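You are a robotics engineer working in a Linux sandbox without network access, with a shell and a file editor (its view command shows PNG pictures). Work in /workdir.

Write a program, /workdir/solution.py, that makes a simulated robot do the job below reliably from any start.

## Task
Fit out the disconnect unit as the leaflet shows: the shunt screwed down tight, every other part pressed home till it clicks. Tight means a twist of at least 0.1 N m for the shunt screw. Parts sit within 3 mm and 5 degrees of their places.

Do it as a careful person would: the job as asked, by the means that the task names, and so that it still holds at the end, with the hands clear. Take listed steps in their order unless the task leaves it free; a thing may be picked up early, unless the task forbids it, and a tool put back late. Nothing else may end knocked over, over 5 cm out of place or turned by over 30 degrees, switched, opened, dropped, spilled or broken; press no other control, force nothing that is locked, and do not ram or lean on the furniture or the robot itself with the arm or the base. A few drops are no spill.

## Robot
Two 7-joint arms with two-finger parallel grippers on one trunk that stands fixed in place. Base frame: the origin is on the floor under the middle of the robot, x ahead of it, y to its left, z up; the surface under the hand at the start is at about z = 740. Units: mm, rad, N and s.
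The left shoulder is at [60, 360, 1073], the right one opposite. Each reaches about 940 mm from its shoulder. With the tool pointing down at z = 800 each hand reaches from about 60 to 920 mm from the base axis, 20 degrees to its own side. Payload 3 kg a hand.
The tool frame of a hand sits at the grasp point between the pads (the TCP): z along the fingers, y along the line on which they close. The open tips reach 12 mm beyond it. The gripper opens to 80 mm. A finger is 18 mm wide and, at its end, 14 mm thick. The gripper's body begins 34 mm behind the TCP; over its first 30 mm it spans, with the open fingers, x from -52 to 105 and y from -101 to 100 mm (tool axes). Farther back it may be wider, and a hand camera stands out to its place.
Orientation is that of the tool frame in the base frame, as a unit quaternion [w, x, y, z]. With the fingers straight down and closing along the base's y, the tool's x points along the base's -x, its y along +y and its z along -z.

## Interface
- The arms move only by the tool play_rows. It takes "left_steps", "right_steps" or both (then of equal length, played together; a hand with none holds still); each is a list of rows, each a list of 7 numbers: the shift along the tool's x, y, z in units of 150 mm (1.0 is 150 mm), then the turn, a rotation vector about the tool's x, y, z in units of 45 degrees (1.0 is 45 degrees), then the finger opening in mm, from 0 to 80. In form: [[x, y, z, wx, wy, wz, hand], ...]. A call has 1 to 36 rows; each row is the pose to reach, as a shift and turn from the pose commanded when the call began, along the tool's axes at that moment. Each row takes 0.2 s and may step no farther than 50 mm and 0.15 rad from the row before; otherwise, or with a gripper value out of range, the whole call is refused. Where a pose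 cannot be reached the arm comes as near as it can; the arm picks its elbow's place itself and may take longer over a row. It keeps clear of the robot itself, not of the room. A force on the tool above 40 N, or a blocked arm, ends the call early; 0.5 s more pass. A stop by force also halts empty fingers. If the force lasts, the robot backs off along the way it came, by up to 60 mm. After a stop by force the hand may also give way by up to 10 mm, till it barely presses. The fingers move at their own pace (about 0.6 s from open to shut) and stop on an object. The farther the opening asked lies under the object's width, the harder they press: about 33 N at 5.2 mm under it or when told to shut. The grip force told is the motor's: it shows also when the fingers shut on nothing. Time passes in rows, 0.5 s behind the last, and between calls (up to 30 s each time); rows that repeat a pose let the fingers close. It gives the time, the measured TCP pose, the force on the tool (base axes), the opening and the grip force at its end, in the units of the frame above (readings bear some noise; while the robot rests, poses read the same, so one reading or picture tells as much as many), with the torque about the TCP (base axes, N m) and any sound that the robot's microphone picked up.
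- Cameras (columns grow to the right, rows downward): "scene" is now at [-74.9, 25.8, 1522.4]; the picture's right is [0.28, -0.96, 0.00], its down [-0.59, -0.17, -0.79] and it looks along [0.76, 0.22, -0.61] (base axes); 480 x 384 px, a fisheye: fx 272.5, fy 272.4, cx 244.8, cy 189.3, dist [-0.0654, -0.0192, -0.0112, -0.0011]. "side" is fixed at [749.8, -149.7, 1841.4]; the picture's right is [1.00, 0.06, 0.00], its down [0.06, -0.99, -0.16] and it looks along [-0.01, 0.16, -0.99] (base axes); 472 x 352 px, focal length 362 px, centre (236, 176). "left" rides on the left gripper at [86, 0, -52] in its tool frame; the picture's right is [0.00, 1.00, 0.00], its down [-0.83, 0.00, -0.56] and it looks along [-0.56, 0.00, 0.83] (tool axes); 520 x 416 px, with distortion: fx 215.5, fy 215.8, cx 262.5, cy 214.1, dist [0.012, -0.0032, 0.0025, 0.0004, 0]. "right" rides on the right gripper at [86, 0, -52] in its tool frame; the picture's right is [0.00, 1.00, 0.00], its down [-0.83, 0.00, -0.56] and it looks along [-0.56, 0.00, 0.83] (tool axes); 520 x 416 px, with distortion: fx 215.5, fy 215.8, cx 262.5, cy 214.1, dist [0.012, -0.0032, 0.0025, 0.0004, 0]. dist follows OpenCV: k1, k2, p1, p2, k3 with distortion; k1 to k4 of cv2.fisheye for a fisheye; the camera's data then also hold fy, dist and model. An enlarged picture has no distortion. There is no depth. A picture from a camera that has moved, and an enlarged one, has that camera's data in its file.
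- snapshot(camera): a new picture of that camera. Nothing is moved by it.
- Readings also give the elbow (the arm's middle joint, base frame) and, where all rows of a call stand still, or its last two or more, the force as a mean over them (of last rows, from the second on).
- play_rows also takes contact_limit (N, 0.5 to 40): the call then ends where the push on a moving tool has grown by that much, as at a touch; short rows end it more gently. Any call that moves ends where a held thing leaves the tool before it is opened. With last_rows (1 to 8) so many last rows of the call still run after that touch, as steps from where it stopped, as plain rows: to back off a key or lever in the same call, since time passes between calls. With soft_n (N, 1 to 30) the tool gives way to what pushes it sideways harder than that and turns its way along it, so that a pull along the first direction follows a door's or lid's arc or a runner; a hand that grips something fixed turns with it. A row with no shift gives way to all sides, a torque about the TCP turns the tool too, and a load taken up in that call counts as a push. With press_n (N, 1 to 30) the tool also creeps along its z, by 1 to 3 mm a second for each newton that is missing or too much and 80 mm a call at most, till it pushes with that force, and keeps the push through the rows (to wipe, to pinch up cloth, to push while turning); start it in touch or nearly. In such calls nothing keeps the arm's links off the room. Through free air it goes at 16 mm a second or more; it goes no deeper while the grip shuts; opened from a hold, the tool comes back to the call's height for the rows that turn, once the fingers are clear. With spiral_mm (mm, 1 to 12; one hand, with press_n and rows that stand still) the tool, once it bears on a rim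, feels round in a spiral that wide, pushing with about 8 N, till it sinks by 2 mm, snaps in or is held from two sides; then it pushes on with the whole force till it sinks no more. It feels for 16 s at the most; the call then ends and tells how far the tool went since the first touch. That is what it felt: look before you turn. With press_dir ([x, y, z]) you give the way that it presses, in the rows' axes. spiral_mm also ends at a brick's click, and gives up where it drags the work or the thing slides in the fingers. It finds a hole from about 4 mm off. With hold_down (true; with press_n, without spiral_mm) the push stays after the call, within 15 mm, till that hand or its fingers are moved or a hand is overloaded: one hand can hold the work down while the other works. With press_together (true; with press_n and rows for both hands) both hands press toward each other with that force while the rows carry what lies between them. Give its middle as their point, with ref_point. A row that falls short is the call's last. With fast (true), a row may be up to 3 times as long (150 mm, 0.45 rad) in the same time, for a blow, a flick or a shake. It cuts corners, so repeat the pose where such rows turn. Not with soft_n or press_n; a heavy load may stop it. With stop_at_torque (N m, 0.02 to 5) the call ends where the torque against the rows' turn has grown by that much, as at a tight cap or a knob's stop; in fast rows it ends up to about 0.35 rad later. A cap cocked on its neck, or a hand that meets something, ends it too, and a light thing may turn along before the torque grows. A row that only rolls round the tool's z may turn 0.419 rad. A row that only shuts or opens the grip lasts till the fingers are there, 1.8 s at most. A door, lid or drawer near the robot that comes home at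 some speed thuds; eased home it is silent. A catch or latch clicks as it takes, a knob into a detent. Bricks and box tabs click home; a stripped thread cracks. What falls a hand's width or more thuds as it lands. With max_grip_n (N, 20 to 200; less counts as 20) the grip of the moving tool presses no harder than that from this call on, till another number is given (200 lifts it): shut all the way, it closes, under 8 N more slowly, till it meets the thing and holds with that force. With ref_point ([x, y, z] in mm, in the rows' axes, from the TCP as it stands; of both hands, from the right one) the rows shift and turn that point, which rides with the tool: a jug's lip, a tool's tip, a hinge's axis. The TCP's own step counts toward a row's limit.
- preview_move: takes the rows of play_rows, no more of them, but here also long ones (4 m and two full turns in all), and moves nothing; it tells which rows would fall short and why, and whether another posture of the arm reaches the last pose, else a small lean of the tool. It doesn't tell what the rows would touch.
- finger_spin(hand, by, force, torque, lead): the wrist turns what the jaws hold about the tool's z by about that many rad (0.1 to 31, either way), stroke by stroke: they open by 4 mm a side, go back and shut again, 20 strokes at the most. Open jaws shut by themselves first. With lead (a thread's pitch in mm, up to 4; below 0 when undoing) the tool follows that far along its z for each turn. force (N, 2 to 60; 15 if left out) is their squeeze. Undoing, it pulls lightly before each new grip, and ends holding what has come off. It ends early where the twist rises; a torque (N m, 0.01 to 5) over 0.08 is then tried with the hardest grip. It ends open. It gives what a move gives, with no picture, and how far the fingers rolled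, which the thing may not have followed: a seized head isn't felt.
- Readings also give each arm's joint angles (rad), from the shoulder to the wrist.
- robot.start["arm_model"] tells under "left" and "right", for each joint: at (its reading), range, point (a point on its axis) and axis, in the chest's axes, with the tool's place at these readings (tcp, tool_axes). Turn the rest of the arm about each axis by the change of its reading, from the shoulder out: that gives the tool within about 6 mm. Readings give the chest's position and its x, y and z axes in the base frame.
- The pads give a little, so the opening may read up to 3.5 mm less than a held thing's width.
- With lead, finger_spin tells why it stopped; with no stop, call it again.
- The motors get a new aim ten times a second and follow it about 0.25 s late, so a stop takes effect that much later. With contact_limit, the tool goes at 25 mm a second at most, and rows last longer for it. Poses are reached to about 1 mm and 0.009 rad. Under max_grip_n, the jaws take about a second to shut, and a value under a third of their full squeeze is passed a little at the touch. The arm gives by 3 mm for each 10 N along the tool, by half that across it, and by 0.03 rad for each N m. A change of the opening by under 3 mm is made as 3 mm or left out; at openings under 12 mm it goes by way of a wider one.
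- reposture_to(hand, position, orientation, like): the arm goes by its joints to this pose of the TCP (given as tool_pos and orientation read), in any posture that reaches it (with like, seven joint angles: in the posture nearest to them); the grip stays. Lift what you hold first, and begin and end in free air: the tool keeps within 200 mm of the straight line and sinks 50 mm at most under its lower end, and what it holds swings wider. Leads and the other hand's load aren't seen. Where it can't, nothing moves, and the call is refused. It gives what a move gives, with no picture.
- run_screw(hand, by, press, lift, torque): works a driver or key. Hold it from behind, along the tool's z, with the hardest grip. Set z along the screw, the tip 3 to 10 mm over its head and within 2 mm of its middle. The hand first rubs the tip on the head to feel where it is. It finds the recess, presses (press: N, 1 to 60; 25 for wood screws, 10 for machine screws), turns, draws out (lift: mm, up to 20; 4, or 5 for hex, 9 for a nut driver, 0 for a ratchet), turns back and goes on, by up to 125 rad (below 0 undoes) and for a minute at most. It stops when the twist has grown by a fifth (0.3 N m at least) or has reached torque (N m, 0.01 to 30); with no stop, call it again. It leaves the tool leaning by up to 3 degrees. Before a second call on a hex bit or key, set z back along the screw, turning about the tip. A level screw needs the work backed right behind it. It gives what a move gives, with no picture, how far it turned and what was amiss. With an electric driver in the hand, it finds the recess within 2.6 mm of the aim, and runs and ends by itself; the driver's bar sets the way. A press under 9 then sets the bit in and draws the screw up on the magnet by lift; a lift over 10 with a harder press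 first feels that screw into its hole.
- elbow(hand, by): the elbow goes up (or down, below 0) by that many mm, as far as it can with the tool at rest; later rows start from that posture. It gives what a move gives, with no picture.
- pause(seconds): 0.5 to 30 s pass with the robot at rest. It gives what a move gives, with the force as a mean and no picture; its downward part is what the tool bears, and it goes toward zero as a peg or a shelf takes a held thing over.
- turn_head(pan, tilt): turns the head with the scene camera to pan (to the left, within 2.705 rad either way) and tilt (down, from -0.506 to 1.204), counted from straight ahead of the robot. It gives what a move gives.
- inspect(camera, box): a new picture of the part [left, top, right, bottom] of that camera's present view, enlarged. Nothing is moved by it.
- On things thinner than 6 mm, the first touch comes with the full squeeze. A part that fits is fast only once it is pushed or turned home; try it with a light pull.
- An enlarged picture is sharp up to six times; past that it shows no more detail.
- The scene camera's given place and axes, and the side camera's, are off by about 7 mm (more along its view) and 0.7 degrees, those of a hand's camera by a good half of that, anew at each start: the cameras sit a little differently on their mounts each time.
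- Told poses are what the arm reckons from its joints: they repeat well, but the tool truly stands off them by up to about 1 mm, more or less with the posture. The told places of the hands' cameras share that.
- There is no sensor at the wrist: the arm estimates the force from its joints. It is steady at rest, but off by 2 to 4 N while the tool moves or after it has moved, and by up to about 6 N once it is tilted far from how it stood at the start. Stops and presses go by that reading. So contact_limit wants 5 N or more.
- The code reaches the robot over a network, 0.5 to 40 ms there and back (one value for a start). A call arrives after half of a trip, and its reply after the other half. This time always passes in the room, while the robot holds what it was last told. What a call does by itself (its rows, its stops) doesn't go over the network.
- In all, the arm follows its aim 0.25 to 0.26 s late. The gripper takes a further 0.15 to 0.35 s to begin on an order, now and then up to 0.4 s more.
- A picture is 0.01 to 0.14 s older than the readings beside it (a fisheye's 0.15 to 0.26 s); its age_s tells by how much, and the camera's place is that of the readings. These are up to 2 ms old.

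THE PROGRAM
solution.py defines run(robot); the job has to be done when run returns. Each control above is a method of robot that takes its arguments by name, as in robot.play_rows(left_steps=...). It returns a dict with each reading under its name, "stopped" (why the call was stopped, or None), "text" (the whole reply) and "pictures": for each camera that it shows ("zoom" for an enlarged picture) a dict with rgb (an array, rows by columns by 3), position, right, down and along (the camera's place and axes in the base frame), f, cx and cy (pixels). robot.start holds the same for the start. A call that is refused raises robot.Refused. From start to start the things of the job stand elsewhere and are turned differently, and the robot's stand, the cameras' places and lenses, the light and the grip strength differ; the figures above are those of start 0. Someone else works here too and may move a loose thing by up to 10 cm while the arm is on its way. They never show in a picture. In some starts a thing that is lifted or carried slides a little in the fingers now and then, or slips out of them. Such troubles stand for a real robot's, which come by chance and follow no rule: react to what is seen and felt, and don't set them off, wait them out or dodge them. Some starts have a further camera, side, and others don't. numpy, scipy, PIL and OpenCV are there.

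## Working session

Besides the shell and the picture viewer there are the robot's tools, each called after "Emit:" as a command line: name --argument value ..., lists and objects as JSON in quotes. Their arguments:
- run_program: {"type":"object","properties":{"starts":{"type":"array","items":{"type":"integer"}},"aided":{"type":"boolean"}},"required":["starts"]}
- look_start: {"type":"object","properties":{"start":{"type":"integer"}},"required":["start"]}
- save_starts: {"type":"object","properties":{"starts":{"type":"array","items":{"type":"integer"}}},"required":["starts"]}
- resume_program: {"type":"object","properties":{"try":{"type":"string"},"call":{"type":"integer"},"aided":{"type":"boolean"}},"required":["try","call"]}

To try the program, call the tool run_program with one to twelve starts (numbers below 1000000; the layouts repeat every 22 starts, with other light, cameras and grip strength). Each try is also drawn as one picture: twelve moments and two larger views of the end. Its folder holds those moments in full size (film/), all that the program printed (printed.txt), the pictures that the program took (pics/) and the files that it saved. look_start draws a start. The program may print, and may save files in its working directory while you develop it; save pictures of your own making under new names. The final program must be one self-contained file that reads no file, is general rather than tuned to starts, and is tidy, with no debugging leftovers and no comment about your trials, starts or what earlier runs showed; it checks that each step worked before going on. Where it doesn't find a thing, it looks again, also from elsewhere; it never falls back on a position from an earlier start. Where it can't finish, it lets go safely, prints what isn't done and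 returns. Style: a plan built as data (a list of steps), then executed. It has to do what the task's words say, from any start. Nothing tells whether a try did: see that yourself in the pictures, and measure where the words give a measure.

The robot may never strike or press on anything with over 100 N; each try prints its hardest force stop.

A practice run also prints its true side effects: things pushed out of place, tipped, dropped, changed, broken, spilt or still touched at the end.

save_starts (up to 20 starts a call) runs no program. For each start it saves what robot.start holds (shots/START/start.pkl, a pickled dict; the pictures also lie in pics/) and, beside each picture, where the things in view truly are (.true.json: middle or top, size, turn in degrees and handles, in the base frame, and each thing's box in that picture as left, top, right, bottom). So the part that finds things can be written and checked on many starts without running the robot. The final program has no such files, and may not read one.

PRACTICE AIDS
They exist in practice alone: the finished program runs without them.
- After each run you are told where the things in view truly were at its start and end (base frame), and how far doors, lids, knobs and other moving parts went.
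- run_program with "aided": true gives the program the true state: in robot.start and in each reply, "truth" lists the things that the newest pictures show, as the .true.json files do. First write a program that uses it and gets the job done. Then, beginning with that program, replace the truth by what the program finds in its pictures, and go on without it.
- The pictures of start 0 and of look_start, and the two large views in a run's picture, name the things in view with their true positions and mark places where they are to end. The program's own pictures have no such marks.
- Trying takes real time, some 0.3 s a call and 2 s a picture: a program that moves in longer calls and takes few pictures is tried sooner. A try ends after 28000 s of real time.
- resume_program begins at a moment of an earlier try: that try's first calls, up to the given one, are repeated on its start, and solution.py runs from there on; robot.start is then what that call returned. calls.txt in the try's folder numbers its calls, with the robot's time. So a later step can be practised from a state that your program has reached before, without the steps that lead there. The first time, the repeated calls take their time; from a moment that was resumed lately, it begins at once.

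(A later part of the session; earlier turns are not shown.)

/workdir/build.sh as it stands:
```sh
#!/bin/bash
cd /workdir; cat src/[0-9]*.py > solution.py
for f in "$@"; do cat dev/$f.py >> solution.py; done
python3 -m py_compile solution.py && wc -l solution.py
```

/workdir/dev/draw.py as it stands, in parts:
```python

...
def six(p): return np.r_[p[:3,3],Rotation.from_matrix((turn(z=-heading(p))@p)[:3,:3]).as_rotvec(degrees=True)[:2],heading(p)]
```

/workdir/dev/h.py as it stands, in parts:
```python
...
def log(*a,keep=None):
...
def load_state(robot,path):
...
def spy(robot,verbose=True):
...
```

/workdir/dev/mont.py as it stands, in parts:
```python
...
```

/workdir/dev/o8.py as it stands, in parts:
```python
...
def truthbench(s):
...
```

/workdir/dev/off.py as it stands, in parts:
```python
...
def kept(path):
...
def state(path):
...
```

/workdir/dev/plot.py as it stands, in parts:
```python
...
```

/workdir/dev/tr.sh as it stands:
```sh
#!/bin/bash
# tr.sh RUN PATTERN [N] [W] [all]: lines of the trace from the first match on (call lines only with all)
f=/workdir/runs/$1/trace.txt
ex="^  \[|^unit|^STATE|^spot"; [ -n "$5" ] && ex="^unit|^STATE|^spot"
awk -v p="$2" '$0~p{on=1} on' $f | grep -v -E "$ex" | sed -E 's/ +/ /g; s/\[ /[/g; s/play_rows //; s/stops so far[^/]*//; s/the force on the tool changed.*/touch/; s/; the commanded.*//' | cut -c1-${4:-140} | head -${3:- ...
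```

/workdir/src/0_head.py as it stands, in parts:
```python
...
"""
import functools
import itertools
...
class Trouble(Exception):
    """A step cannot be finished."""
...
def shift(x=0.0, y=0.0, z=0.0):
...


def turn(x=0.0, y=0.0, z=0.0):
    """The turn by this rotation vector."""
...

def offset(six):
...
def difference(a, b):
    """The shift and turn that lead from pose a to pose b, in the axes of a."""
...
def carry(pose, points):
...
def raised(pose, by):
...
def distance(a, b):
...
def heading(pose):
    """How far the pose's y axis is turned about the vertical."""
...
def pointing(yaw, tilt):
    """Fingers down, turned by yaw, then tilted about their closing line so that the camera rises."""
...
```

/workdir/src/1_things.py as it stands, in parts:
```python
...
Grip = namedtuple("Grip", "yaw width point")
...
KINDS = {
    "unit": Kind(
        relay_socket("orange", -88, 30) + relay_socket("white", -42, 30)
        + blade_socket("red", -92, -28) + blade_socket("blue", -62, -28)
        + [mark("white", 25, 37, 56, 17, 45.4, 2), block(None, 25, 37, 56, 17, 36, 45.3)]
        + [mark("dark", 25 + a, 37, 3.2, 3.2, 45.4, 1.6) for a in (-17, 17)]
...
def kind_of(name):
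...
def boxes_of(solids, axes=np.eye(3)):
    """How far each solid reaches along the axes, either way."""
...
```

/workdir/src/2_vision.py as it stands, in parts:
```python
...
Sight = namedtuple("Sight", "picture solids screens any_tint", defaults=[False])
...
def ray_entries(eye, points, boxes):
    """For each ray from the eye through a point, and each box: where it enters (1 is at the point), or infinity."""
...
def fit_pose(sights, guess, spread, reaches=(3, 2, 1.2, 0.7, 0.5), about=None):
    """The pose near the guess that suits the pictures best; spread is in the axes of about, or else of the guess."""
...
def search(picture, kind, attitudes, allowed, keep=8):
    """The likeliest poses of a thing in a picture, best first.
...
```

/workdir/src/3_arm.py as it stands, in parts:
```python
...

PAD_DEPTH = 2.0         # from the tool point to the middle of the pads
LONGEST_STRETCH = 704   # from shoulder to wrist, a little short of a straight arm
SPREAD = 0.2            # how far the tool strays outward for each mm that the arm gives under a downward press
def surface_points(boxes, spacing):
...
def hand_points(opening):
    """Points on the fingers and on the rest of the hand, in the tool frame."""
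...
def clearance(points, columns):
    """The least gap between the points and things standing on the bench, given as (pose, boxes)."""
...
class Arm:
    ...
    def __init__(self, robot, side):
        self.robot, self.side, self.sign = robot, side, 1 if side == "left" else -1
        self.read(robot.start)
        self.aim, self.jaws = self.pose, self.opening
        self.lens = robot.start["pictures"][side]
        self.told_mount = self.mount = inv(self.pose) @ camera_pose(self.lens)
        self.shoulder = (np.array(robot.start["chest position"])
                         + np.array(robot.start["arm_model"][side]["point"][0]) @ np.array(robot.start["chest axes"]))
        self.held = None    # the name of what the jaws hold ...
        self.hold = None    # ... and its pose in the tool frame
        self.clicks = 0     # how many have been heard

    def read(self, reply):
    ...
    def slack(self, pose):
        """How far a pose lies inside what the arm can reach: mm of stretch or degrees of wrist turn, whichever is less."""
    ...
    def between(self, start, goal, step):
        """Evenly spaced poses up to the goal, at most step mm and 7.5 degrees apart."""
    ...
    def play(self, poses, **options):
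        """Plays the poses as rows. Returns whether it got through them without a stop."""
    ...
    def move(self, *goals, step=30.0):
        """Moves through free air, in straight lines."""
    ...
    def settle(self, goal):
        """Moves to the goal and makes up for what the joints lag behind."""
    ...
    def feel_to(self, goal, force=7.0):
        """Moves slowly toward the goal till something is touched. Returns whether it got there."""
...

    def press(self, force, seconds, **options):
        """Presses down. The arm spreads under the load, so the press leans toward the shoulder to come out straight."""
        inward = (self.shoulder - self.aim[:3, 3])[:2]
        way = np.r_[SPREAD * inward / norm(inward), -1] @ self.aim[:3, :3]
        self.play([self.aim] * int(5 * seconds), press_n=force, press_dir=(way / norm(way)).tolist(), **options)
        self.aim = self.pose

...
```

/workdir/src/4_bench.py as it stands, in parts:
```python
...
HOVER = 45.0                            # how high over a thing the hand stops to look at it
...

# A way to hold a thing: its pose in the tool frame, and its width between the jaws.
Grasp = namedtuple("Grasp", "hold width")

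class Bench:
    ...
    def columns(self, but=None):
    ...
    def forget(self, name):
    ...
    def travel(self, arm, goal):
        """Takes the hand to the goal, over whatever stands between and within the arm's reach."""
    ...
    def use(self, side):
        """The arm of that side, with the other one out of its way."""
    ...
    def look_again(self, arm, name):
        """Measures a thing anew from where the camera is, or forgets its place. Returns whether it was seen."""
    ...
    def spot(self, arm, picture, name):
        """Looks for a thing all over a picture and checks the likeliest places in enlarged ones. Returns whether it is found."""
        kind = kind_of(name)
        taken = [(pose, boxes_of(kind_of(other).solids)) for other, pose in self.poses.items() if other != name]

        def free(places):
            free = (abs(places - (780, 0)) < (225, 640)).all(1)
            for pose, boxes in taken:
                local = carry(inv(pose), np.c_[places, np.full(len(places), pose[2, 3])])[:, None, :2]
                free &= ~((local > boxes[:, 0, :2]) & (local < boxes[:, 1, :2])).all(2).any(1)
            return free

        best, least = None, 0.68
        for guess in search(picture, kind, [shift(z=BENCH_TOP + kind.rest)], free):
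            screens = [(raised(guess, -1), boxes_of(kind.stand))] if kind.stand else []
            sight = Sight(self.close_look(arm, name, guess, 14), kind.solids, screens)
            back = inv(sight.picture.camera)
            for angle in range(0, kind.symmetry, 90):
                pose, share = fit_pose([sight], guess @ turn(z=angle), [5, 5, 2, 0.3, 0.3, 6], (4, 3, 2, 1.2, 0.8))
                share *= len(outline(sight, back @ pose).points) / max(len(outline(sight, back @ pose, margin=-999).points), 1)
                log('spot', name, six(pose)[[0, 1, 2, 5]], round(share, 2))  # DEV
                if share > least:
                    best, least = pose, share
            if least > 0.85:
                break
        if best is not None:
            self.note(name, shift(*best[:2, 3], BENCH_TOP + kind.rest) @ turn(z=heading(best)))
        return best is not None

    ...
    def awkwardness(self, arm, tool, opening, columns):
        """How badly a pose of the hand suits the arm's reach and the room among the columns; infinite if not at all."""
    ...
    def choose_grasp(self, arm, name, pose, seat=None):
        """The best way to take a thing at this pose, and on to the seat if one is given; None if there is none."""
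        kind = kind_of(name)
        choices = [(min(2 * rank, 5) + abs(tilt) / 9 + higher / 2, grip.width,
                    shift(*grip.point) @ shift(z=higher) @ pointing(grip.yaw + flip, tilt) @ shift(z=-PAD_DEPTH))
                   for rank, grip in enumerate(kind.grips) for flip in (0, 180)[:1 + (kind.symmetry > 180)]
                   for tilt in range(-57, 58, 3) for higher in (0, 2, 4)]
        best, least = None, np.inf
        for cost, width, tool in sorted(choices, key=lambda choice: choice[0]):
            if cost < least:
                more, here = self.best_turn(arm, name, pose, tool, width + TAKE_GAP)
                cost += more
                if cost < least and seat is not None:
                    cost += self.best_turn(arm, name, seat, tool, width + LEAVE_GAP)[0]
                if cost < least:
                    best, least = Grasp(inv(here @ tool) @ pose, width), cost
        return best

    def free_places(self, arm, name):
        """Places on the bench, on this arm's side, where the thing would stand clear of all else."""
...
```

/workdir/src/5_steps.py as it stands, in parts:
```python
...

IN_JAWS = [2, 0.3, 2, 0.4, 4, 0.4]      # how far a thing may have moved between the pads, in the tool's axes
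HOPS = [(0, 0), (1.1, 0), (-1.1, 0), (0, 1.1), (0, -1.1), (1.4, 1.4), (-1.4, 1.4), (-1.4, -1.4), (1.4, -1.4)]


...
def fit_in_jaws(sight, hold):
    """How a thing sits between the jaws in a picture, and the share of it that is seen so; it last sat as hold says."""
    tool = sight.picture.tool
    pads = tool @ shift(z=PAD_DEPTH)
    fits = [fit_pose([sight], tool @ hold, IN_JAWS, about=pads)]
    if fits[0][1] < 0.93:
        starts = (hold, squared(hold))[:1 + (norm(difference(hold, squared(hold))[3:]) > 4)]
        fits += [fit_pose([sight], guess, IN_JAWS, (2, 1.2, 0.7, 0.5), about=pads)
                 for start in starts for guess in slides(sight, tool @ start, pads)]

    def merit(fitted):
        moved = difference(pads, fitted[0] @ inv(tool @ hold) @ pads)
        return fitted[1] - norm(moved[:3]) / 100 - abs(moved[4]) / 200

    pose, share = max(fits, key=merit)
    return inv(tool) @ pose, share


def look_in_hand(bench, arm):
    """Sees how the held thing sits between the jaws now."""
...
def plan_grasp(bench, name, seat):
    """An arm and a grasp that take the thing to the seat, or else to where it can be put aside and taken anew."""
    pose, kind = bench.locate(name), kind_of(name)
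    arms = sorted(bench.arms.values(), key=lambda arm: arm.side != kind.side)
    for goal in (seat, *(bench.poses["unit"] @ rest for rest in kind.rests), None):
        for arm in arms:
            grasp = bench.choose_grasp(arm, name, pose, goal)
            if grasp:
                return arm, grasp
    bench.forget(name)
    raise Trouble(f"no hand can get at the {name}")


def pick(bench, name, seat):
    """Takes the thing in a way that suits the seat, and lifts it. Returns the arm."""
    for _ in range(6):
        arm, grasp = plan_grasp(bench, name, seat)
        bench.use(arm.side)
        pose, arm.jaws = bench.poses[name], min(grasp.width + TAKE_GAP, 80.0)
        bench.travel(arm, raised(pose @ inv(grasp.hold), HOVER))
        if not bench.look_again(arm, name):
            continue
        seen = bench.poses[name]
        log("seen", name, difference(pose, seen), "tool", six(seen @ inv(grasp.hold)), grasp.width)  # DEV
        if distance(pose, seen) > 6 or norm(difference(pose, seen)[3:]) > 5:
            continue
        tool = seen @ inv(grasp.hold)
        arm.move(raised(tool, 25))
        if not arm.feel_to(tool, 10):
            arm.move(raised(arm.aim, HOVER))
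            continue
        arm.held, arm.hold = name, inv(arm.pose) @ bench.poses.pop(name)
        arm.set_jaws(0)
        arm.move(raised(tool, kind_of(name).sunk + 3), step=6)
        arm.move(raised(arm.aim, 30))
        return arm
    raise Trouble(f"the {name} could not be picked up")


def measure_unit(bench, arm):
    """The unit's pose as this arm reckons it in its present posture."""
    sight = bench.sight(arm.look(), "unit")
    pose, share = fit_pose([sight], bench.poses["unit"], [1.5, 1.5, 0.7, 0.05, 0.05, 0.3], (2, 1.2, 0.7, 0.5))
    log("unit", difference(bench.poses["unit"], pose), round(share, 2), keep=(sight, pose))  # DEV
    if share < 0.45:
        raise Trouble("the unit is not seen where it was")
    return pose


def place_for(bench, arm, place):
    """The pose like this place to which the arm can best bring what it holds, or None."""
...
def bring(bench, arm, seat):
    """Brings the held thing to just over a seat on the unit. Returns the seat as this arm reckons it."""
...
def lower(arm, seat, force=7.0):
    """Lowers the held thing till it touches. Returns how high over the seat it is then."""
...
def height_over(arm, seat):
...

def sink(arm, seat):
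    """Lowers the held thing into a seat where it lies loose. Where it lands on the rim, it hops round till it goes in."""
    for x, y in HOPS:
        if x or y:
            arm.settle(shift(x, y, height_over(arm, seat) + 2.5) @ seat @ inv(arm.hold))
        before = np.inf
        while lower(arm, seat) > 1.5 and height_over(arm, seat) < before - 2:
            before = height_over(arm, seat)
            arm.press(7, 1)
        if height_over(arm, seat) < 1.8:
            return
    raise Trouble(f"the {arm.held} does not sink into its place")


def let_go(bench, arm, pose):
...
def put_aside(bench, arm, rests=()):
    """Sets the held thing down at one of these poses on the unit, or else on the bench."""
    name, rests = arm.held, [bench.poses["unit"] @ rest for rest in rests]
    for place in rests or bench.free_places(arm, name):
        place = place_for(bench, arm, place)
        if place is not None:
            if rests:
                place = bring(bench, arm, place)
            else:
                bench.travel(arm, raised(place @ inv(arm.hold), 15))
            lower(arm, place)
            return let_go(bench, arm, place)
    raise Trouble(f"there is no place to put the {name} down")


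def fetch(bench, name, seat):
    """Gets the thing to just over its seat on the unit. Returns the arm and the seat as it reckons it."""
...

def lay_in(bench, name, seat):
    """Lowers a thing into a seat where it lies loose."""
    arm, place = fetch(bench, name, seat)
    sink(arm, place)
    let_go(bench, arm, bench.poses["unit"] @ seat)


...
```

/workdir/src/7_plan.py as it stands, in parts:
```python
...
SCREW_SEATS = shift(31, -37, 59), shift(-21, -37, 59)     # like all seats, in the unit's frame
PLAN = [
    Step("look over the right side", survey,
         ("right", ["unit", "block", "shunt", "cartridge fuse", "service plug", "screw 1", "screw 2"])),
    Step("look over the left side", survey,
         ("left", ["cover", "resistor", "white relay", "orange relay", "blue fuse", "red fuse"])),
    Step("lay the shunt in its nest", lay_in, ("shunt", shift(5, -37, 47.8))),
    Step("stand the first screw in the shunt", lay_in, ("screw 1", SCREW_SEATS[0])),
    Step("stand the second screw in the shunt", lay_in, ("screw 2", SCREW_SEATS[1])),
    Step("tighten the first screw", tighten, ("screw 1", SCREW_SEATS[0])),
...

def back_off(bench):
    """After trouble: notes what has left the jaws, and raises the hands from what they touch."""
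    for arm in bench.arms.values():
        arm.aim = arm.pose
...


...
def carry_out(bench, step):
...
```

View /workdir/view/a.png

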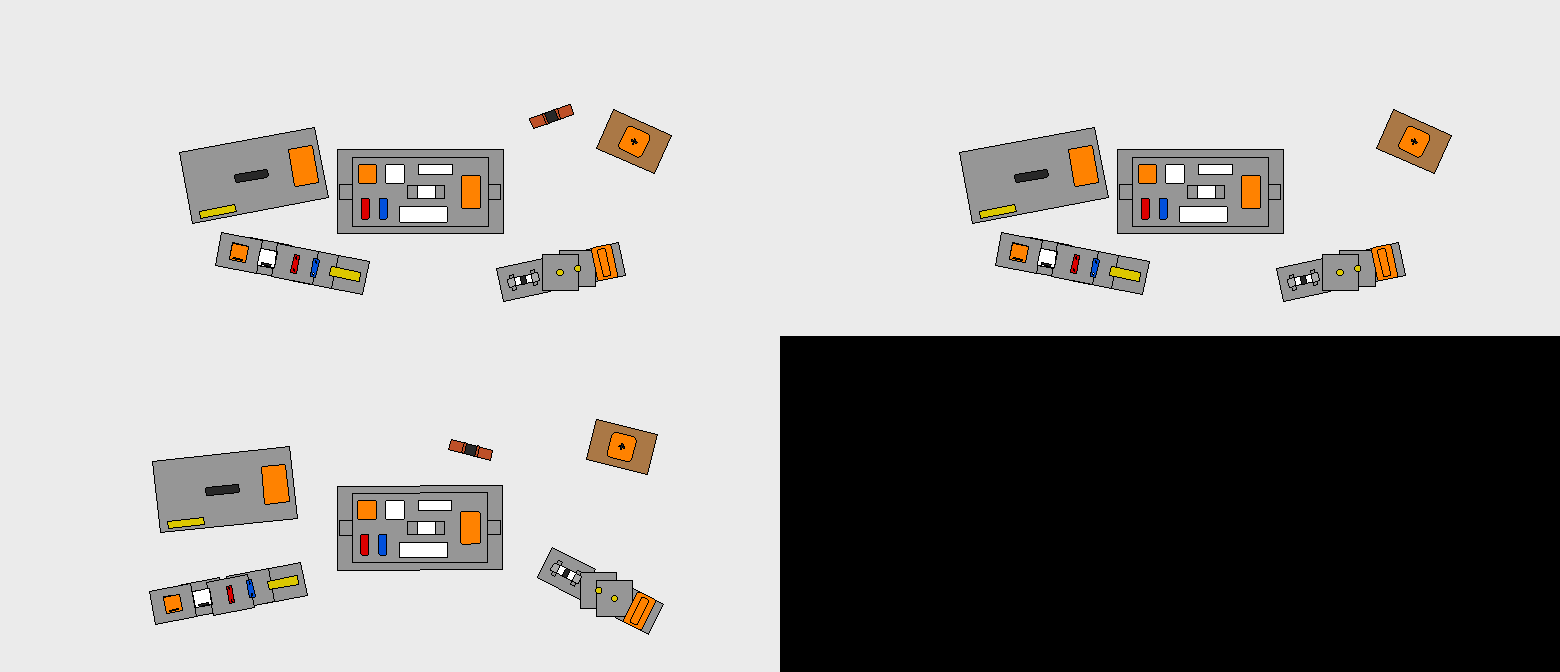

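```bash
cd /workdir && cat > dev/o21.py <<'EOF'
from plot import *
for r,pose in (('025_start100/state_1',shift(911,-323.7,740)@turn(z=109.5)),('025_start105/state_1',None)):
    b=state(r); pose=b.poses['shunt'] if pose is None else pose; b.poses['shunt']=pose; kind=KINDS['shunt']
    cols=b.columns(but='shunt')+[(pose,boxes_of(kind.solids))]
    for a in b.arms.values():
        res=[]
        for g in kind.grips:
          for flip in (0,180):
            for tilt in range(-90,91,3):
              for lean in (0,-10,10,-20,20,-30,30):
                tool=pose@shift(*g.point)@shift(z=2)@pointing(g.yaw+flip,tilt)@turn(x=lean)@shift(z=-PAD_DEPTH)
                s=min(a.slack(tool),a.slack(raised(tool,HOVER)))
                if s<-40: continue
                f,bo=(clearance(carry(tool,p),cols) for p in hand_points(g.width+9))
                res.append((min(s+8,f+.5,bo-3),g.yaw+flip,g.width,tilt,lean,s,f,bo))
        print(r,a.side)
        for L in ((0,),(10,-10),(20,-20,30,-30)):
          for x in sorted([q for q in res if q[4] in L],reverse=True)[:3]: print('  ',np.round(x,1))
EOF
cd dev && time python3 o21.py
```

```text
025_start100/state_1 left
025_start100/state_1 right
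   [-11.6  25.   32.   57.    0.    2.5   5.6  -8.6]
   [-12.1  25.   32.   54.    0.    2.    5.2  -9.1]
   [-12.5  25.   32.   60.    0.    2.8   6.1  -9.5]
   [-11.2   0.   18.   39.   10.  -19.2   1.1  -3.9]
   [-11.3   0.   18.   36.   10.  -19.3   1.   -5.2]
   [-11.4   0.   18.   42.   10.  -19.4   1.2  -2.7]
   [ -6.6 140.   32.   -9.  -30.   -5.5  -5.9  -3.6]
   [ -7.1 155.   32.  -12.  -20.  -15.1  -1.4  -4.1]
   [ -7.2 140.   32.   -6.  -30.   -7.7  -5.6  -4.2]
025_start105/state_1 left
025_start105/state_1 right
   [ -1.9 110.   32.   30.    0.   -8.7   1.5   1.1]
   [ -2.8 125.   32.   30.    0.   -7.9   1.5   0.2]
   [ -4.9 125.   32.   27.    0.  -12.9   1.7   2.3]
   [ -1.5 125.   32.   33.   10.   -7.1   0.9   1.5]
   [ -1.7 110.   32.   30.   10.   -6.4  -2.2   2.1]
   [ -3.1 110.   32.   27.   10.  -11.1  -2.1   3.9]
   [ -0.6 125.   32.   39.   20.   -6.4  -1.1   2.8]
   [ -2.  125.   32.   36.   20.  -10.   -1.4   3.9]
   [ -2.3 110.   32.   33.   20.   -3.4  -2.8   1.4]
real	0m26.758s
user	0m25.858s
sys	0m1.059s
```

```bash
cd /workdir && cat > dev/o22.py <<'EOF'
from o8 import *
rng=np.random.default_rng(int(sys.argv[1]))
kind=KINDS['shunt']
def feasible(b,a,tools,opening,cols):
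    for tool in tools:
        if b.awkwardness(a,tool,opening,cols)<np.inf: return True
    return False
tot={}
for s in range(int(sys.argv[1]),22,2):
    b=truthbench(s); home=b.poses['shunt']; a=b.arms['right']; row=[]
    k=0
    while k<7:
        d=0 if k==0 else rng.uniform(40,100); ang=rng.uniform(0,6.28)
        pose=shift(d*np.cos(ang),d*np.sin(ang))@home
        if clearance(carry(pose,surface_points(boxes_of(kind.solids),8)),b.columns(but='shunt')[1:])<8 or norm(pose[:2,3]-(60,-360))>880 and k: continue
        k+=1; b.poses['shunt']=pose
        cols=b.columns(but='shunt')+[(pose,boxes_of(kind.solids))]
        T=sorted(range(-60,61,4),key=abs)
        def gr(gs,leans=(0,)): return any(feasible(b,a,(pose@shift(*g.point)@shift(z=2)@pointing(g.yaw+f,t)@turn(x=l)@shift(z=-2) for f in (0,180) for t in T for l in leans),g.width+9,cols) for g in gs)
        r='.'
        if not gr(kind.grips):
            ends=[Grip(0,18,(x,0,8)) for x in (27,-27)]
            r=''
            if gr(ends): r+='E'
            if gr(kind.grips,(15,-15,30,-30)): r+='L'
            if gr(ends,(15,-15,30,-30)): r+='F'
            if feasible(b,a,(pose@shift(0,0,19.5+9*abs(np.sin(np.radians(t)))+14.4*abs(np.sin(np.radians(l))))@pointing(y,t)@turn(x=l)@shift(z=-10.5) for y in range(0,360,15) for t in T[::2] for l in (0,20,-20)),0,cols): r+='D'
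            r='%s(%d,%d)'%(r or 'NONE',*pose[:2,3])
        row.append(r)
    print(s,' '.join(row),flush=True)
EOF
cd dev && (python3 o22.py 0 > /tmp/a0 & python3 o22.py 1 > /tmp/a1; wait; cat /tmp/a0 /tmp/a1 | sort -n)
```

```text
Still running in the background as job /tmp/bash_jobs.1000/2600fe5cc45e (pid 6011).
```

```bash
cat /tmp/a0 /tmp/a1 | sort -n; ps aux | grep o22 | head -3
```

```text
0 . . . . . . .
missing driver
missing driver
2 . . . . . . D(891,-116)
4 . . D(897,-139) D(864,-155) D(912,-150) . .
6 . . . . . . .
8 . NONE(932,-286) D(892,-292) D(933,-270) NONE(910,-291) . NONE(912,-317)
10 . . . . . . .
12 . D(928,-308) . . . NONE(934,-307) .
14 . . . . . . .
16 . . . . . . .
18 . . . . . . .
20 . LD(912,-301) . . . . D(917,-307)
agent     6039  0.0  0.0   4320  2648 ?        S    01:19   0:00 grep o22
```

```bash
pkill -f o22.py; cd /workdir && cat > dev/o23.py <<'EOF'
# in-hand fits of all kept pictures: old result vs. current fit_in_jaws
from off import *
import re
pat=sys.argv[1]
for r in sorted(glob.glob('/workdir/runs/'+sys.argv[2])):
    for l in open(r+'/trace.txt'):
        m=re.match(r'in hand (.*?) \[(.*?)\] ([\d.]+) (k\d+)',l)
        if m and pat in m.group(1):
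            v=np.array([float(x) for x in m.group(2).split()]); p,d=kept(r.split('/')[-1]+'/'+m.group(4))
            hold=inv(p.tool)@d['pose']; old=shift(z=2)@inv(offset(v))@shift(z=-2)@hold
            k=kind_of(m.group(1)); s=Sight(p,k.solids,d['screens'],k.shiny)
            pads=p.tool@shift(z=2)
            t,sh=fit_pose([s],p.tool@old,[.15,.3,.15,.4,1,.4],(1.2,.7,.5),about=pads)
            print(r[-9:],m.group(4),v[[0,2,4]],m.group(3),'| tight',difference(shift(z=2),inv(p.tool)@t@inv(old)@shift(z=2))[[0,2,4]],round(sh,2))
EOF
cd dev && python3 o23.py screw '025_*'
```

```text
_start101 k006 [-0.44  0.3  -2.5 ] 0.98 | tight [-0.04 -0.06 -0.49] 0.91
_start101 k007 [ 0.41 -0.26  0.23] 0.96 | tight [ 0.01 -0.    0.1 ] 0.98
_start101 k010 [-0.77  0.05 -3.23] 0.95 | tight [0.02 0.04 0.34] 0.69
_start101 k011 [-0.15  0.01  0.78] 1.0 | tight [0.   0.   0.16] 1.0
_start104 k006 [-2.24  1.46 -0.88] 0.86 | tight [-0.02 -0.03 -0.21] 0.9
_start104 k007 [ 1.2  -0.57 -2.34] 0.9 | tight [-0.02 -0.05 -0.33] 0.83
_start104 k010 [ 0.22  0.01 -3.73] 0.98 | tight [-0.06 -0.08 -0.66] 0.91
_start104 k011 [ 0.17  0.16 -1.72] 0.97 | tight [ 0.01  0.03 -0.18] 0.98
_start106 k007 [-0.23  0.02 -2.58] 0.95 | tight [-0.09 -0.12 -0.82] 0.91
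_start106 k008 [ 1.09 -1.3  -0.55] 0.77 | tight [ 0.01  0.01 -0.09] 0.96
_start106 k010 [-0.03 -2.3  -3.44] 0.7 | tight [-0.03 -0.05 -0.22] 0.63
_start106 k015 [ 4.96 -1.14 -4.85] 0.93 | tight [ 0.   -0.01  0.  ] 0.47
_start106 k016 [ 0.03  0.93 -3.05] 0.78 | tight [ 0.    0.01 -0.15] 0.92
_start107 k008 [-0.61  0.88 -1.74] 1.0 | tight [0.07 0.11 0.24] 0.94
_start107 k009 [ 0.78 -0.63 -0.71] 0.96 | tight [-0.01 -0.03 -0.22] 0.95
_start107 k013 [-0.8   0.3  -1.99] 0.96 | tight [-0.09 -0.12 -0.8 ] 0.82
_start107 k014 [ 0.85 -2.4   3.64] 0.82 | tight [-0.    0.   -0.12] 0.98
```

```bash
cd /workdir && python3 - <<'EOF'
import re
def sub(f,a,b,n=1):
    s=open('src/'+f).read(); assert s.count(a)>=1,(f,a); open('src/'+f,'w').write(s.replace(a,b) if n==0 else s.replace(a,b,n))
sub('3_arm.py',"self.aim, self.jaws = self.pose, self.opening","self.aim, self.jaws = self.pose, 80.0")
# screws told apart
sub('4_bench.py',"                if share > least:\n","                if share > least and all(distance(pose, other) > 14 for other, _ in taken):\n")
sub('4_bench.py','''# A way to hold a thing: its pose in the tool frame, and its width between the jaws.
Grasp = namedtuple("Grasp", "hold width")''','''# A way to hold a thing: its pose in the tool frame, its width between the jaws, and how awkward it is.
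Grasp = namedtuple("Grasp", "hold width cost")''')
sub('4_bench.py',"Grasp(inv(here @ tool) @ pose, width), cost","Grasp(inv(here @ tool) @ pose, width, cost), cost")
sub('5_steps.py','''IN_JAWS = [2, 0.3, 2, 0.4, 4, 0.4]      # how far a thing may have moved between the pads, in the tool's axes
HOPS = [(0, 0), (1.1, 0), (-1.1, 0), (0, 1.1), (0, -1.1), (1.4, 1.4), (-1.4, 1.4), (-1.4, -1.4), (1.4, -1.4)]
''','''# How far a thing may have moved between the pads, in the tool's axes, if it has slid and if it has not.
SLID, SETTLED = [2, 0.3, 2, 0.4, 4, 0.4], [0.2, 0.3, 0.2, 0.4, 3, 0.4]
# Where a seat is felt for, along the pads and across them.
HOPS = [(0, 0), (1.3, 0), (-1.3, 0), (0, 1.1), (0, -1.1), (2.6, 0), (-2.6, 0), (1.5, 1.3), (-1.5, 1.3), (-1.5, -1.3), (1.5, -1.3)]
''')
sub('5_steps.py','''    fits = [fit_pose([sight], tool @ hold, IN_JAWS, about=pads)]
    if fits[0][1] < 0.93:
''','''    fits = [fit_pose([sight], tool @ hold, SETTLED, (1.2, 0.7, 0.5), about=pads), fit_pose([sight], tool @ hold, SLID, about=pads)]
    if max(share for _, share in fits) < 0.93:
''')
sub('5_steps.py',"guess, IN_JAWS, (2,","guess, SLID, (2,")
sub('5_steps.py',"return fitted[1] - norm(moved[:3]) / 100 - abs(moved[4]) / 200","return fitted[1] - 0.04 * np.tanh(norm(moved[:3])) - norm(moved[:3]) / 100 - abs(moved[4]) / 200")
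sub('5_steps.py','''                return arm, grasp
    bench.forget(name)
    raise Trouble(f"no hand can get at the {name}")
''','''                return arm, grasp
    return None, None


def touches(name, pose):
    """Poses of the shut fingers at which their lowest edge lies on top of the thing."""
    boxes = boxes_of(kind_of(name).solids)
    for part in (0, 0.8, -0.8):
        under = carry(pose, (part * boxes[:, 1, 0].max(), 0, 0))
        eye = under + (0, 0, 300)
        top = eye - (0, 0, 300 * ray_entries(carry(inv(pose), eye), carry(inv(pose), [under]), boxes).min())
        for yaw, tilt, lean in itertools.product(range(0, 360, 15), range(-60, 61, 6), (0, 12, -12, 24, -24)):
            attitude = pointing(yaw, tilt) @ turn(x=lean)
            yield shift(*top) @ attitude @ shift(*FINGER_END * np.sign(attitude[2, :3].round(3)))


def drag(bench, name):
    """Where no grip fits, the shut fingers press on the thing and slide it to where one does."""
    kind, pose = kind_of(name), bench.poses[name]
    arm, others, boxes = bench.use(kind.side), bench.columns(but=name), boxes_of(kind.solids)

    def awkwardness(tool, way=(0, 0)):
        return bench.awkwardness(arm, shift(*way, 1) @ tool, 0, others + [(shift(*way) @ pose, boxes)])

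    def ease(way):
        grasp = bench.choose_grasp(arm, name, shift(*way) @ pose)
        return grasp.cost + norm(way) / 40 if grasp else np.inf

    tools = sorted((tool for tool in touches(name, pose) if awkwardness(tool) < np.inf), key=awkwardness)
    ways = [carry(turn(z=angle), (length, 0, 0))[:2] for length in (50, 90, 130) for angle in range(90, 271, 20)]
    ways = [way for way in ways if tools and all(
        clearance(carry(shift(*way * part) @ pose, surface_points(boxes, 8)), others[1:]) > 8 * part for part in np.arange(1, 6) / 5)]
    for _, way in sorted((ease(way), tuple(way)) for way in ways):
        for tool in tools:
            if all(awkwardness(tool, np.multiply(way, part)) < np.inf for part in np.arange(1, 6) / 5):
                arm.jaws = 0.0
                bench.travel(arm, raised(tool, HOVER))
                if bench.look_again(arm, name) and distance(pose, bench.poses[name]) < 8:
                    arm.move(raised(bench.poses[name] @ inv(pose) @ tool, 6))
                    arm.feel_to(raised(arm.aim, -9), 6)
                    log("drag", six(tool), way, awkwardness(tool))  # DEV
                    arm.press(8, way=way)
                    arm.move(raised(arm.aim, HOVER))
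                    bench.forget(name)
                return
    bench.forget(name)
    raise Trouble(f"no hand can get at the {name}")
''')
sub('5_steps.py','''        arm, grasp = plan_grasp(bench, name, seat)
        bench.use''','''        arm, grasp = plan_grasp(bench, name, seat)
        if not grasp:
            drag(bench, name)
            continue
        bench.use''')
sub('3_arm.py','''    def press(self, force, seconds, **options):
        """Presses down. The arm spreads under the load, so the press leans toward the shoulder to come out straight."""
        inward = (self.shoulder - self.aim[:3, 3])[:2]
        way = np.r_[SPREAD * inward / norm(inward), -1] @ self.aim[:3, :3]
        self.play([self.aim] * int(5 * seconds), press_n=force, press_dir=(way / norm(way)).tolist(), **options)
''','''    def press(self, force, seconds=1, way=(0, 0), **options):
        """Presses down for so long, then goes this way along the bench with the push kept.

        The arm spreads under the load, so the press leans toward the shoulder to come out straight.
        """
        inward = (self.shoulder - self.aim[:3, 3])[:2]
        down = np.r_[SPREAD * inward / norm(inward), -1] @ self.aim[:3, :3]
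        poses = [self.aim] * int(5 * seconds) + self.between(self.aim, shift(*way) @ self.aim, 5)
        self.play(poses, press_n=force, press_dir=(down / norm(down)).tolist(), **options)
''')
sub('3_arm.py','''PAD_DEPTH = 2.0 ''','''FINGER_END = np.array([9, 14.4, 10.5])      # a corner of the shut fingers' tips
PAD_DEPTH = 2.0 ''')
sub('5_steps.py','''def sink(arm, seat):
    """Lowers the held thing into a seat where it lies loose. Where it lands on the rim, it hops round till it goes in."""
    for x, y in HOPS:
        if x or y:
            arm.settle(shift(x, y, height_over(arm, seat) + 2.5) @ seat @ inv(arm.hold))
        before = np.inf
        while lower(arm, seat) > 1.5 and height_over(arm, seat) < before - 2:
            before = height_over(arm, seat)
            arm.press(7, 1)
        if height_over(arm, seat) < 1.8:
            return
''','''def sink(arm, seat, depth):
    """Lowers the held thing into a loose seat of this depth. Where it lands on the rim, it hops round till it goes in."""
    for hop in HOPS:
        if any(hop):
            aside = carry(turn(z=heading(arm.aim)), (*hop, height_over(arm, seat) + 2.5))
            arm.settle(shift(*aside) @ seat @ inv(arm.hold))
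        before = np.inf
        while lower(arm, seat) > 1.5 and height_over(arm, seat) < before - 2:
            before = height_over(arm, seat)
            arm.press(7)
        if height_over(arm, seat) < min(depth / 2, 4):
            return
''')
sub('5_steps.py','''def lay_in(bench, name, seat):
    """Lowers a thing into a seat where it lies loose."""
    arm, place = fetch(bench, name, seat)
    sink(arm, place)''','''def lay_in(bench, name, seat, depth):
    """Lowers a thing into a seat of this depth, where it lies loose."""
    arm, place = fetch(bench, name, seat)
    sink(arm, place, depth)''')
sub('6_driver.py',"sink(arm, place)","sink(arm, place, kind.sunk)")
sub('7_plan.py','shift(5, -37, 47.8))','shift(5, -37, 47.8), 3.6)')
sub('7_plan.py','lay_in, ("screw 1", SCREW_SEATS[0])','lay_in, ("screw 1", SCREW_SEATS[0], 7)')
sub('7_plan.py','lay_in, ("screw 2", SCREW_SEATS[1])','lay_in, ("screw 2", SCREW_SEATS[1], 7)')
sub('5_steps.py','''    """Sets the held thing down at one of these poses on the unit, or else on the bench."""
    name, rests = arm.held, [bench.poses["unit"] @ rest for rest in rests]
    for place in rests or bench.free_places(arm, name):
        place = place_for(bench, arm, place)
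        if place is not None:
            if rests:
                place = bring(bench, arm, place)
            else:
                bench.travel(arm, raised(place @ inv(arm.hold), 15))
            lower(arm, place)
            return let_go(bench, arm, place)
    raise Trouble(f"there is no place to put the {name} down")
''','''    """Sets the held thing down at one of these poses on the unit, or else back on its stand, or else on the bench."""
    name, kind = arm.held, kind_of(arm.held)

    def first(places):
        return next((place for place in (place_for(bench, arm, place) for place in places) if place is not None), None)

    if (place := first(bench.poses["unit"] @ rest for rest in rests)) is not None:
        place = bring(bench, arm, place)
        lower(arm, place)
    elif name in bench.stands and (place := first(bench.stands[name][:1])) is not None:
        bench.travel(arm, raised(place @ inv(arm.hold), kind.sunk + 20))
        look_in_hand(bench, arm)
        arm.settle(raised(place @ inv(arm.hold), kind.sunk + 2))
        sink(arm, place, 4)
    elif (place := first(bench.free_places(arm, name))) is not None:
        bench.travel(arm, raised(place @ inv(arm.hold), 15))
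        lower(arm, place)
    else:
        raise Trouble(f"there is no place to put the {name} down")
    let_go(bench, arm, place)
''')
sub('7_plan.py','''            back_off(bench)
    return False''','''            with contextlib.suppress(bench.robot.Refused):
                back_off(bench)
    return False''')
sub('0_head.py',"import functools","import contextlib\nimport functools")
EOF
grep -n "FINGER_END" src/*.py; ./build.sh draw h snap
cat > dev/t5.py <<'EOF'
def run(robot):
    robot=spy(robot,False); b=load_state(robot,'/workdir/runs/025_start105/state_1.pkl')
    print(carry_out(b,PLAN[2]))
EOF
grep STATE runs/025_start105/trace.txt | head -3; ./build.sh draw h snap t5
```

```text
src/3_arm.py:3:FINGER_END = np.array([9, 14.4, 10.5])      # a corner of the shut fingers' tips
src/5_steps.py:68:            yield shift(*top) @ attitude @ shift(*FINGER_END * np.sign(attitude[2, :3].round(3)))
1397 solution.py
STATE 0 call 31 t 35.4
STATE 1 call 56 t 69.1
STATE t1 call 56 t 69.1
1400 solution.py
```

Emit:
resume_program --try "runs/025_start105" --call 56

```text
start 105: the program ran to its end; ended at 148 s after 30 calls; force stops 0; side effects: none; picture: runs/026_start105/film.png
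truly, at the start (base frame, mm): copper shunt middle [895.0, -136.0, 750.0], turned -105.0 degrees; shunt screw middle [660.0, -351.0, 762.0], turned -117.0 degrees; shunt screw middle [647.0, -378.0, 762.0], turned -117.0 degrees; cartridge fuse middle [689.0, -296.0, 771.0], turned -117.0 degrees; precharge resistor middle [682.0, 179.0, 761.0], turned -79.0 degrees; precharge relay middle [647.0, 362.0, 765.0], turned -79.0 degrees; heater relay middle [656.0, 313.0, 765.0], turned -79.0 degrees; large blade fuse middle [665.0, 266.0, 763.0], turned -79.0 degrees; large blade fuse middle [672.0, 232.0, 763.0], turned -79.0 degrees; clear cover middle [836.0, 276.0, 776.0], turned -84.0 degrees; service plug middle [626.0, -419.0, 771.0], turned -117.0 degrees; fuse holder middle [660.0, -351.0, 755.0], turned -117.0 degrees; relay holder middle [665.0, 266.0, 749.0], turned -79.0 degrees; electric cross screwdriver middle [898.0, -388.0, 899.0], turned -104.0 degrees; way bar (green end pushed in: it drives in; red: o middle [894.0, -387.0, 848.0], slid to 5.0 (shut -5.0, open 5.0); electric cross screwdriver shaft middle [899.0, -388.0, 795.0], turned to -0.0 degrees (shut 0.0, open 360.0)
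truly, at the end (base frame, mm): copper shunt middle [733.0, -56.0, 798.0], turned -90.0 degrees; cartridge fuse middle [689.0, -296.0, 771.0], turned -117.0 degrees; precharge resistor middle [682.0, 179.0, 761.0], turned -79.0 degrees; precharge relay middle [647.0, 362.0, 765.0], turned -79.0 degrees; heater relay middle [656.0, 313.0, 765.0], turned -79.0 degrees; large blade fuse middle [665.0, 266.0, 763.0], turned -79.0 degrees; large blade fuse middle [672.0, 232.0, 763.0], turned -79.0 degrees; clear cover middle [836.0, 276.0, 776.0], turned -84.0 degrees; service plug middle [626.0, -419.0, 771.0], turned -117.0 degrees; fuse holder middle [660.0, -351.0, 755.0], turned -117.0 degrees; relay holder middle [665.0, 266.0, 749.0], turned -79.0 degrees; leaflet middle [1086.0, 46.0, 873.0], turned -93.0 degrees; electric cross screwdriver middle [898.0, -388.0, 899.0], turned -104.0 degrees; tool block middle [899.0, -388.0, 775.0], turned -104.0 degrees
truly, parts that move: way bar (green end pushed in: it drives in; red: o slides from -5 (shut) to 5 (open) mm: 5 at the start, 5 to 5 on the way, 5 at the end; electric cross screwdriver shaft turns from 0 (shut) to 360 (open) degrees: -0 at the start, -0 to -0 on the way, -0 at the end
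True
```

```bash
cd /workdir && grep -E "^drag|^spot|^meas" runs/026_start105/trace.txt | head -5; dev/tr.sh 026_start105 "lay the shunt" 16 190 all
```

```text
measured shunt [-3.01  5.37 -0.22  0.05  0.04  0.02] 1.0 k001
drag [ 906.6  -128.01  776.17   -6.74 -151.56  160.26] (np.float64(-44.46261863233691), np.float64(-122.16004070216809)) 25.009252871952803
spot shunt [ 850.75 -258.08  739.77   75.77] 1.0
spot shunt [ 850.06 -257.84  740.48  165.25] 0.25
measured shunt [ 0.    1.06 -0.46  0.    0.02 -0.07] 0.94 k002
== lay the shunt in its nest
 [57] 79.4 l p[439.6, 420.1, 1090.2] F[1.7, -0.1, 0.8] o76.2 g0.1 
 [58] 112.2 r p[906.4, -127.9, 820.3] F[0.6, -0.9, 0.8] o0.0 g29.0 
measured shunt [-3.01 5.37 -0.22 0.05 0.04 0.02] 1.0 k001
 [60] 113.4 r p[900.8, -129.8, 782.4] F[-0.8, -1.0, 1.2] o0.0 g29.2 
 [61] 114.8 r {'contact_limit': 6} p[900.9, -129.2, 777.7] F[1.1, -1.5, 0.7] o0.0 g29.3 stopped in row 3 (right hand): touch
drag [906.6 -128.01 776.17 -6.74 -151.56 160.26] (np.float64(-44.46261863233691), np.float64(-122.16004070216809)) 25.009252871952803
 [62] 121.7 r {'press_n': 8, 'press_dir': [-0.52, 0.47, 0.71]} p[856.8, -250.7, 777.5] F[0.5, 1.9, 6.1] o0.0 g29.3 
 [63] 122.7 r p[856.4, -252.2, 817.8] F[-0.4, -1.9, 0.0] o0.0 g29.1 
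 [64] 123.4 r p[856.9, -250.8, 823.3] F[-0.2, -2.4, 1.3] o0.0 g29.6 
 [65] 126.2 r p[643.4, -227.4, 1012.0] F[0.7, -2.2, 1.1] o79.9 g0.1 
 [68] 130.4 r p[850.6, -258.2, 806.2] F[0.5, -2.1, -0.3] o35.0 g0.1 
measured shunt [0. 1.06 -0.46 0. 0.02 -0.07] 0.94 k002
seen shunt [0. 1.06 -0.46 0. 0.02 -0.07] tool [849.42 -257.73 760.52 0. -171. 165.7 ] 26
 [70] 131.5 r p[849.6, -258.1, 786.1] F[-0.3, -1.2, 1.1] o35.0 g0.1 
 [71] 133.4 r {'contact_limit': 10} p[849.6, -258.0, 761.6] F[-0.8, -2.2, 1.2] o35.0 g0.1 
```

```bash
cd /workdir && ./build.sh draw h snap && cat > dev/rs.sh <<'EOF'
#!/bin/bash
# rs.sh RUNNUMBER: troubles, slides, drags, weak fits of each start
for r in /workdir/runs/$1_start*; do python3 - $r <<'PY'
import sys,re
r=sys.argv[1]; out=[]; step=''
for l in open(r+'/trace.txt'):
    if l.startswith('=='): step=l[3:].strip()
    m=re.match(r'in hand (.*?) \[(.*?)\] ([\d.]+) (k\d+)',l)
    if m:
        v=[float(x) for x in m.group(2).split()]
        if max(abs(v[0]),abs(v[2]))>2.2 or abs(v[4])>6 or float(m.group(3))<.62: out.append('%s(%.1f,%.1f,%.0f|%s %s)'%(m.group(1),v[0],v[2],v[4],m.group(3),m.group(4)))
    m=re.match(r'measured (.*?) \[(.*?)\] ([\d.]+) (k\d+)',l)
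    if m and float(m.group(3))<.66: out.append('meas %s %s %s'%(m.group(1),m.group(3),m.group(4)))
    if l.startswith('drag'): out.append('DRAG')
    if l.startswith('TROUBLE'): out.append('\n   '+re.sub(r'; the commanded.*one| at \[.*\]','',l.strip())[:150]+' <'+step[:28]+'>')
    if 'heard' in l and not re.search(r'heard: (snap|click)(, (snap|click))*\s*(/|$)',l): out.append('HEARD'+l.split('heard')[1][:40].strip()+l[:9])
print(r.split('_')[-1],' '.join(out)[:1100])
PY
done
EOF
chmod +x dev/rs.sh
```

```text
1397 solution.py
```

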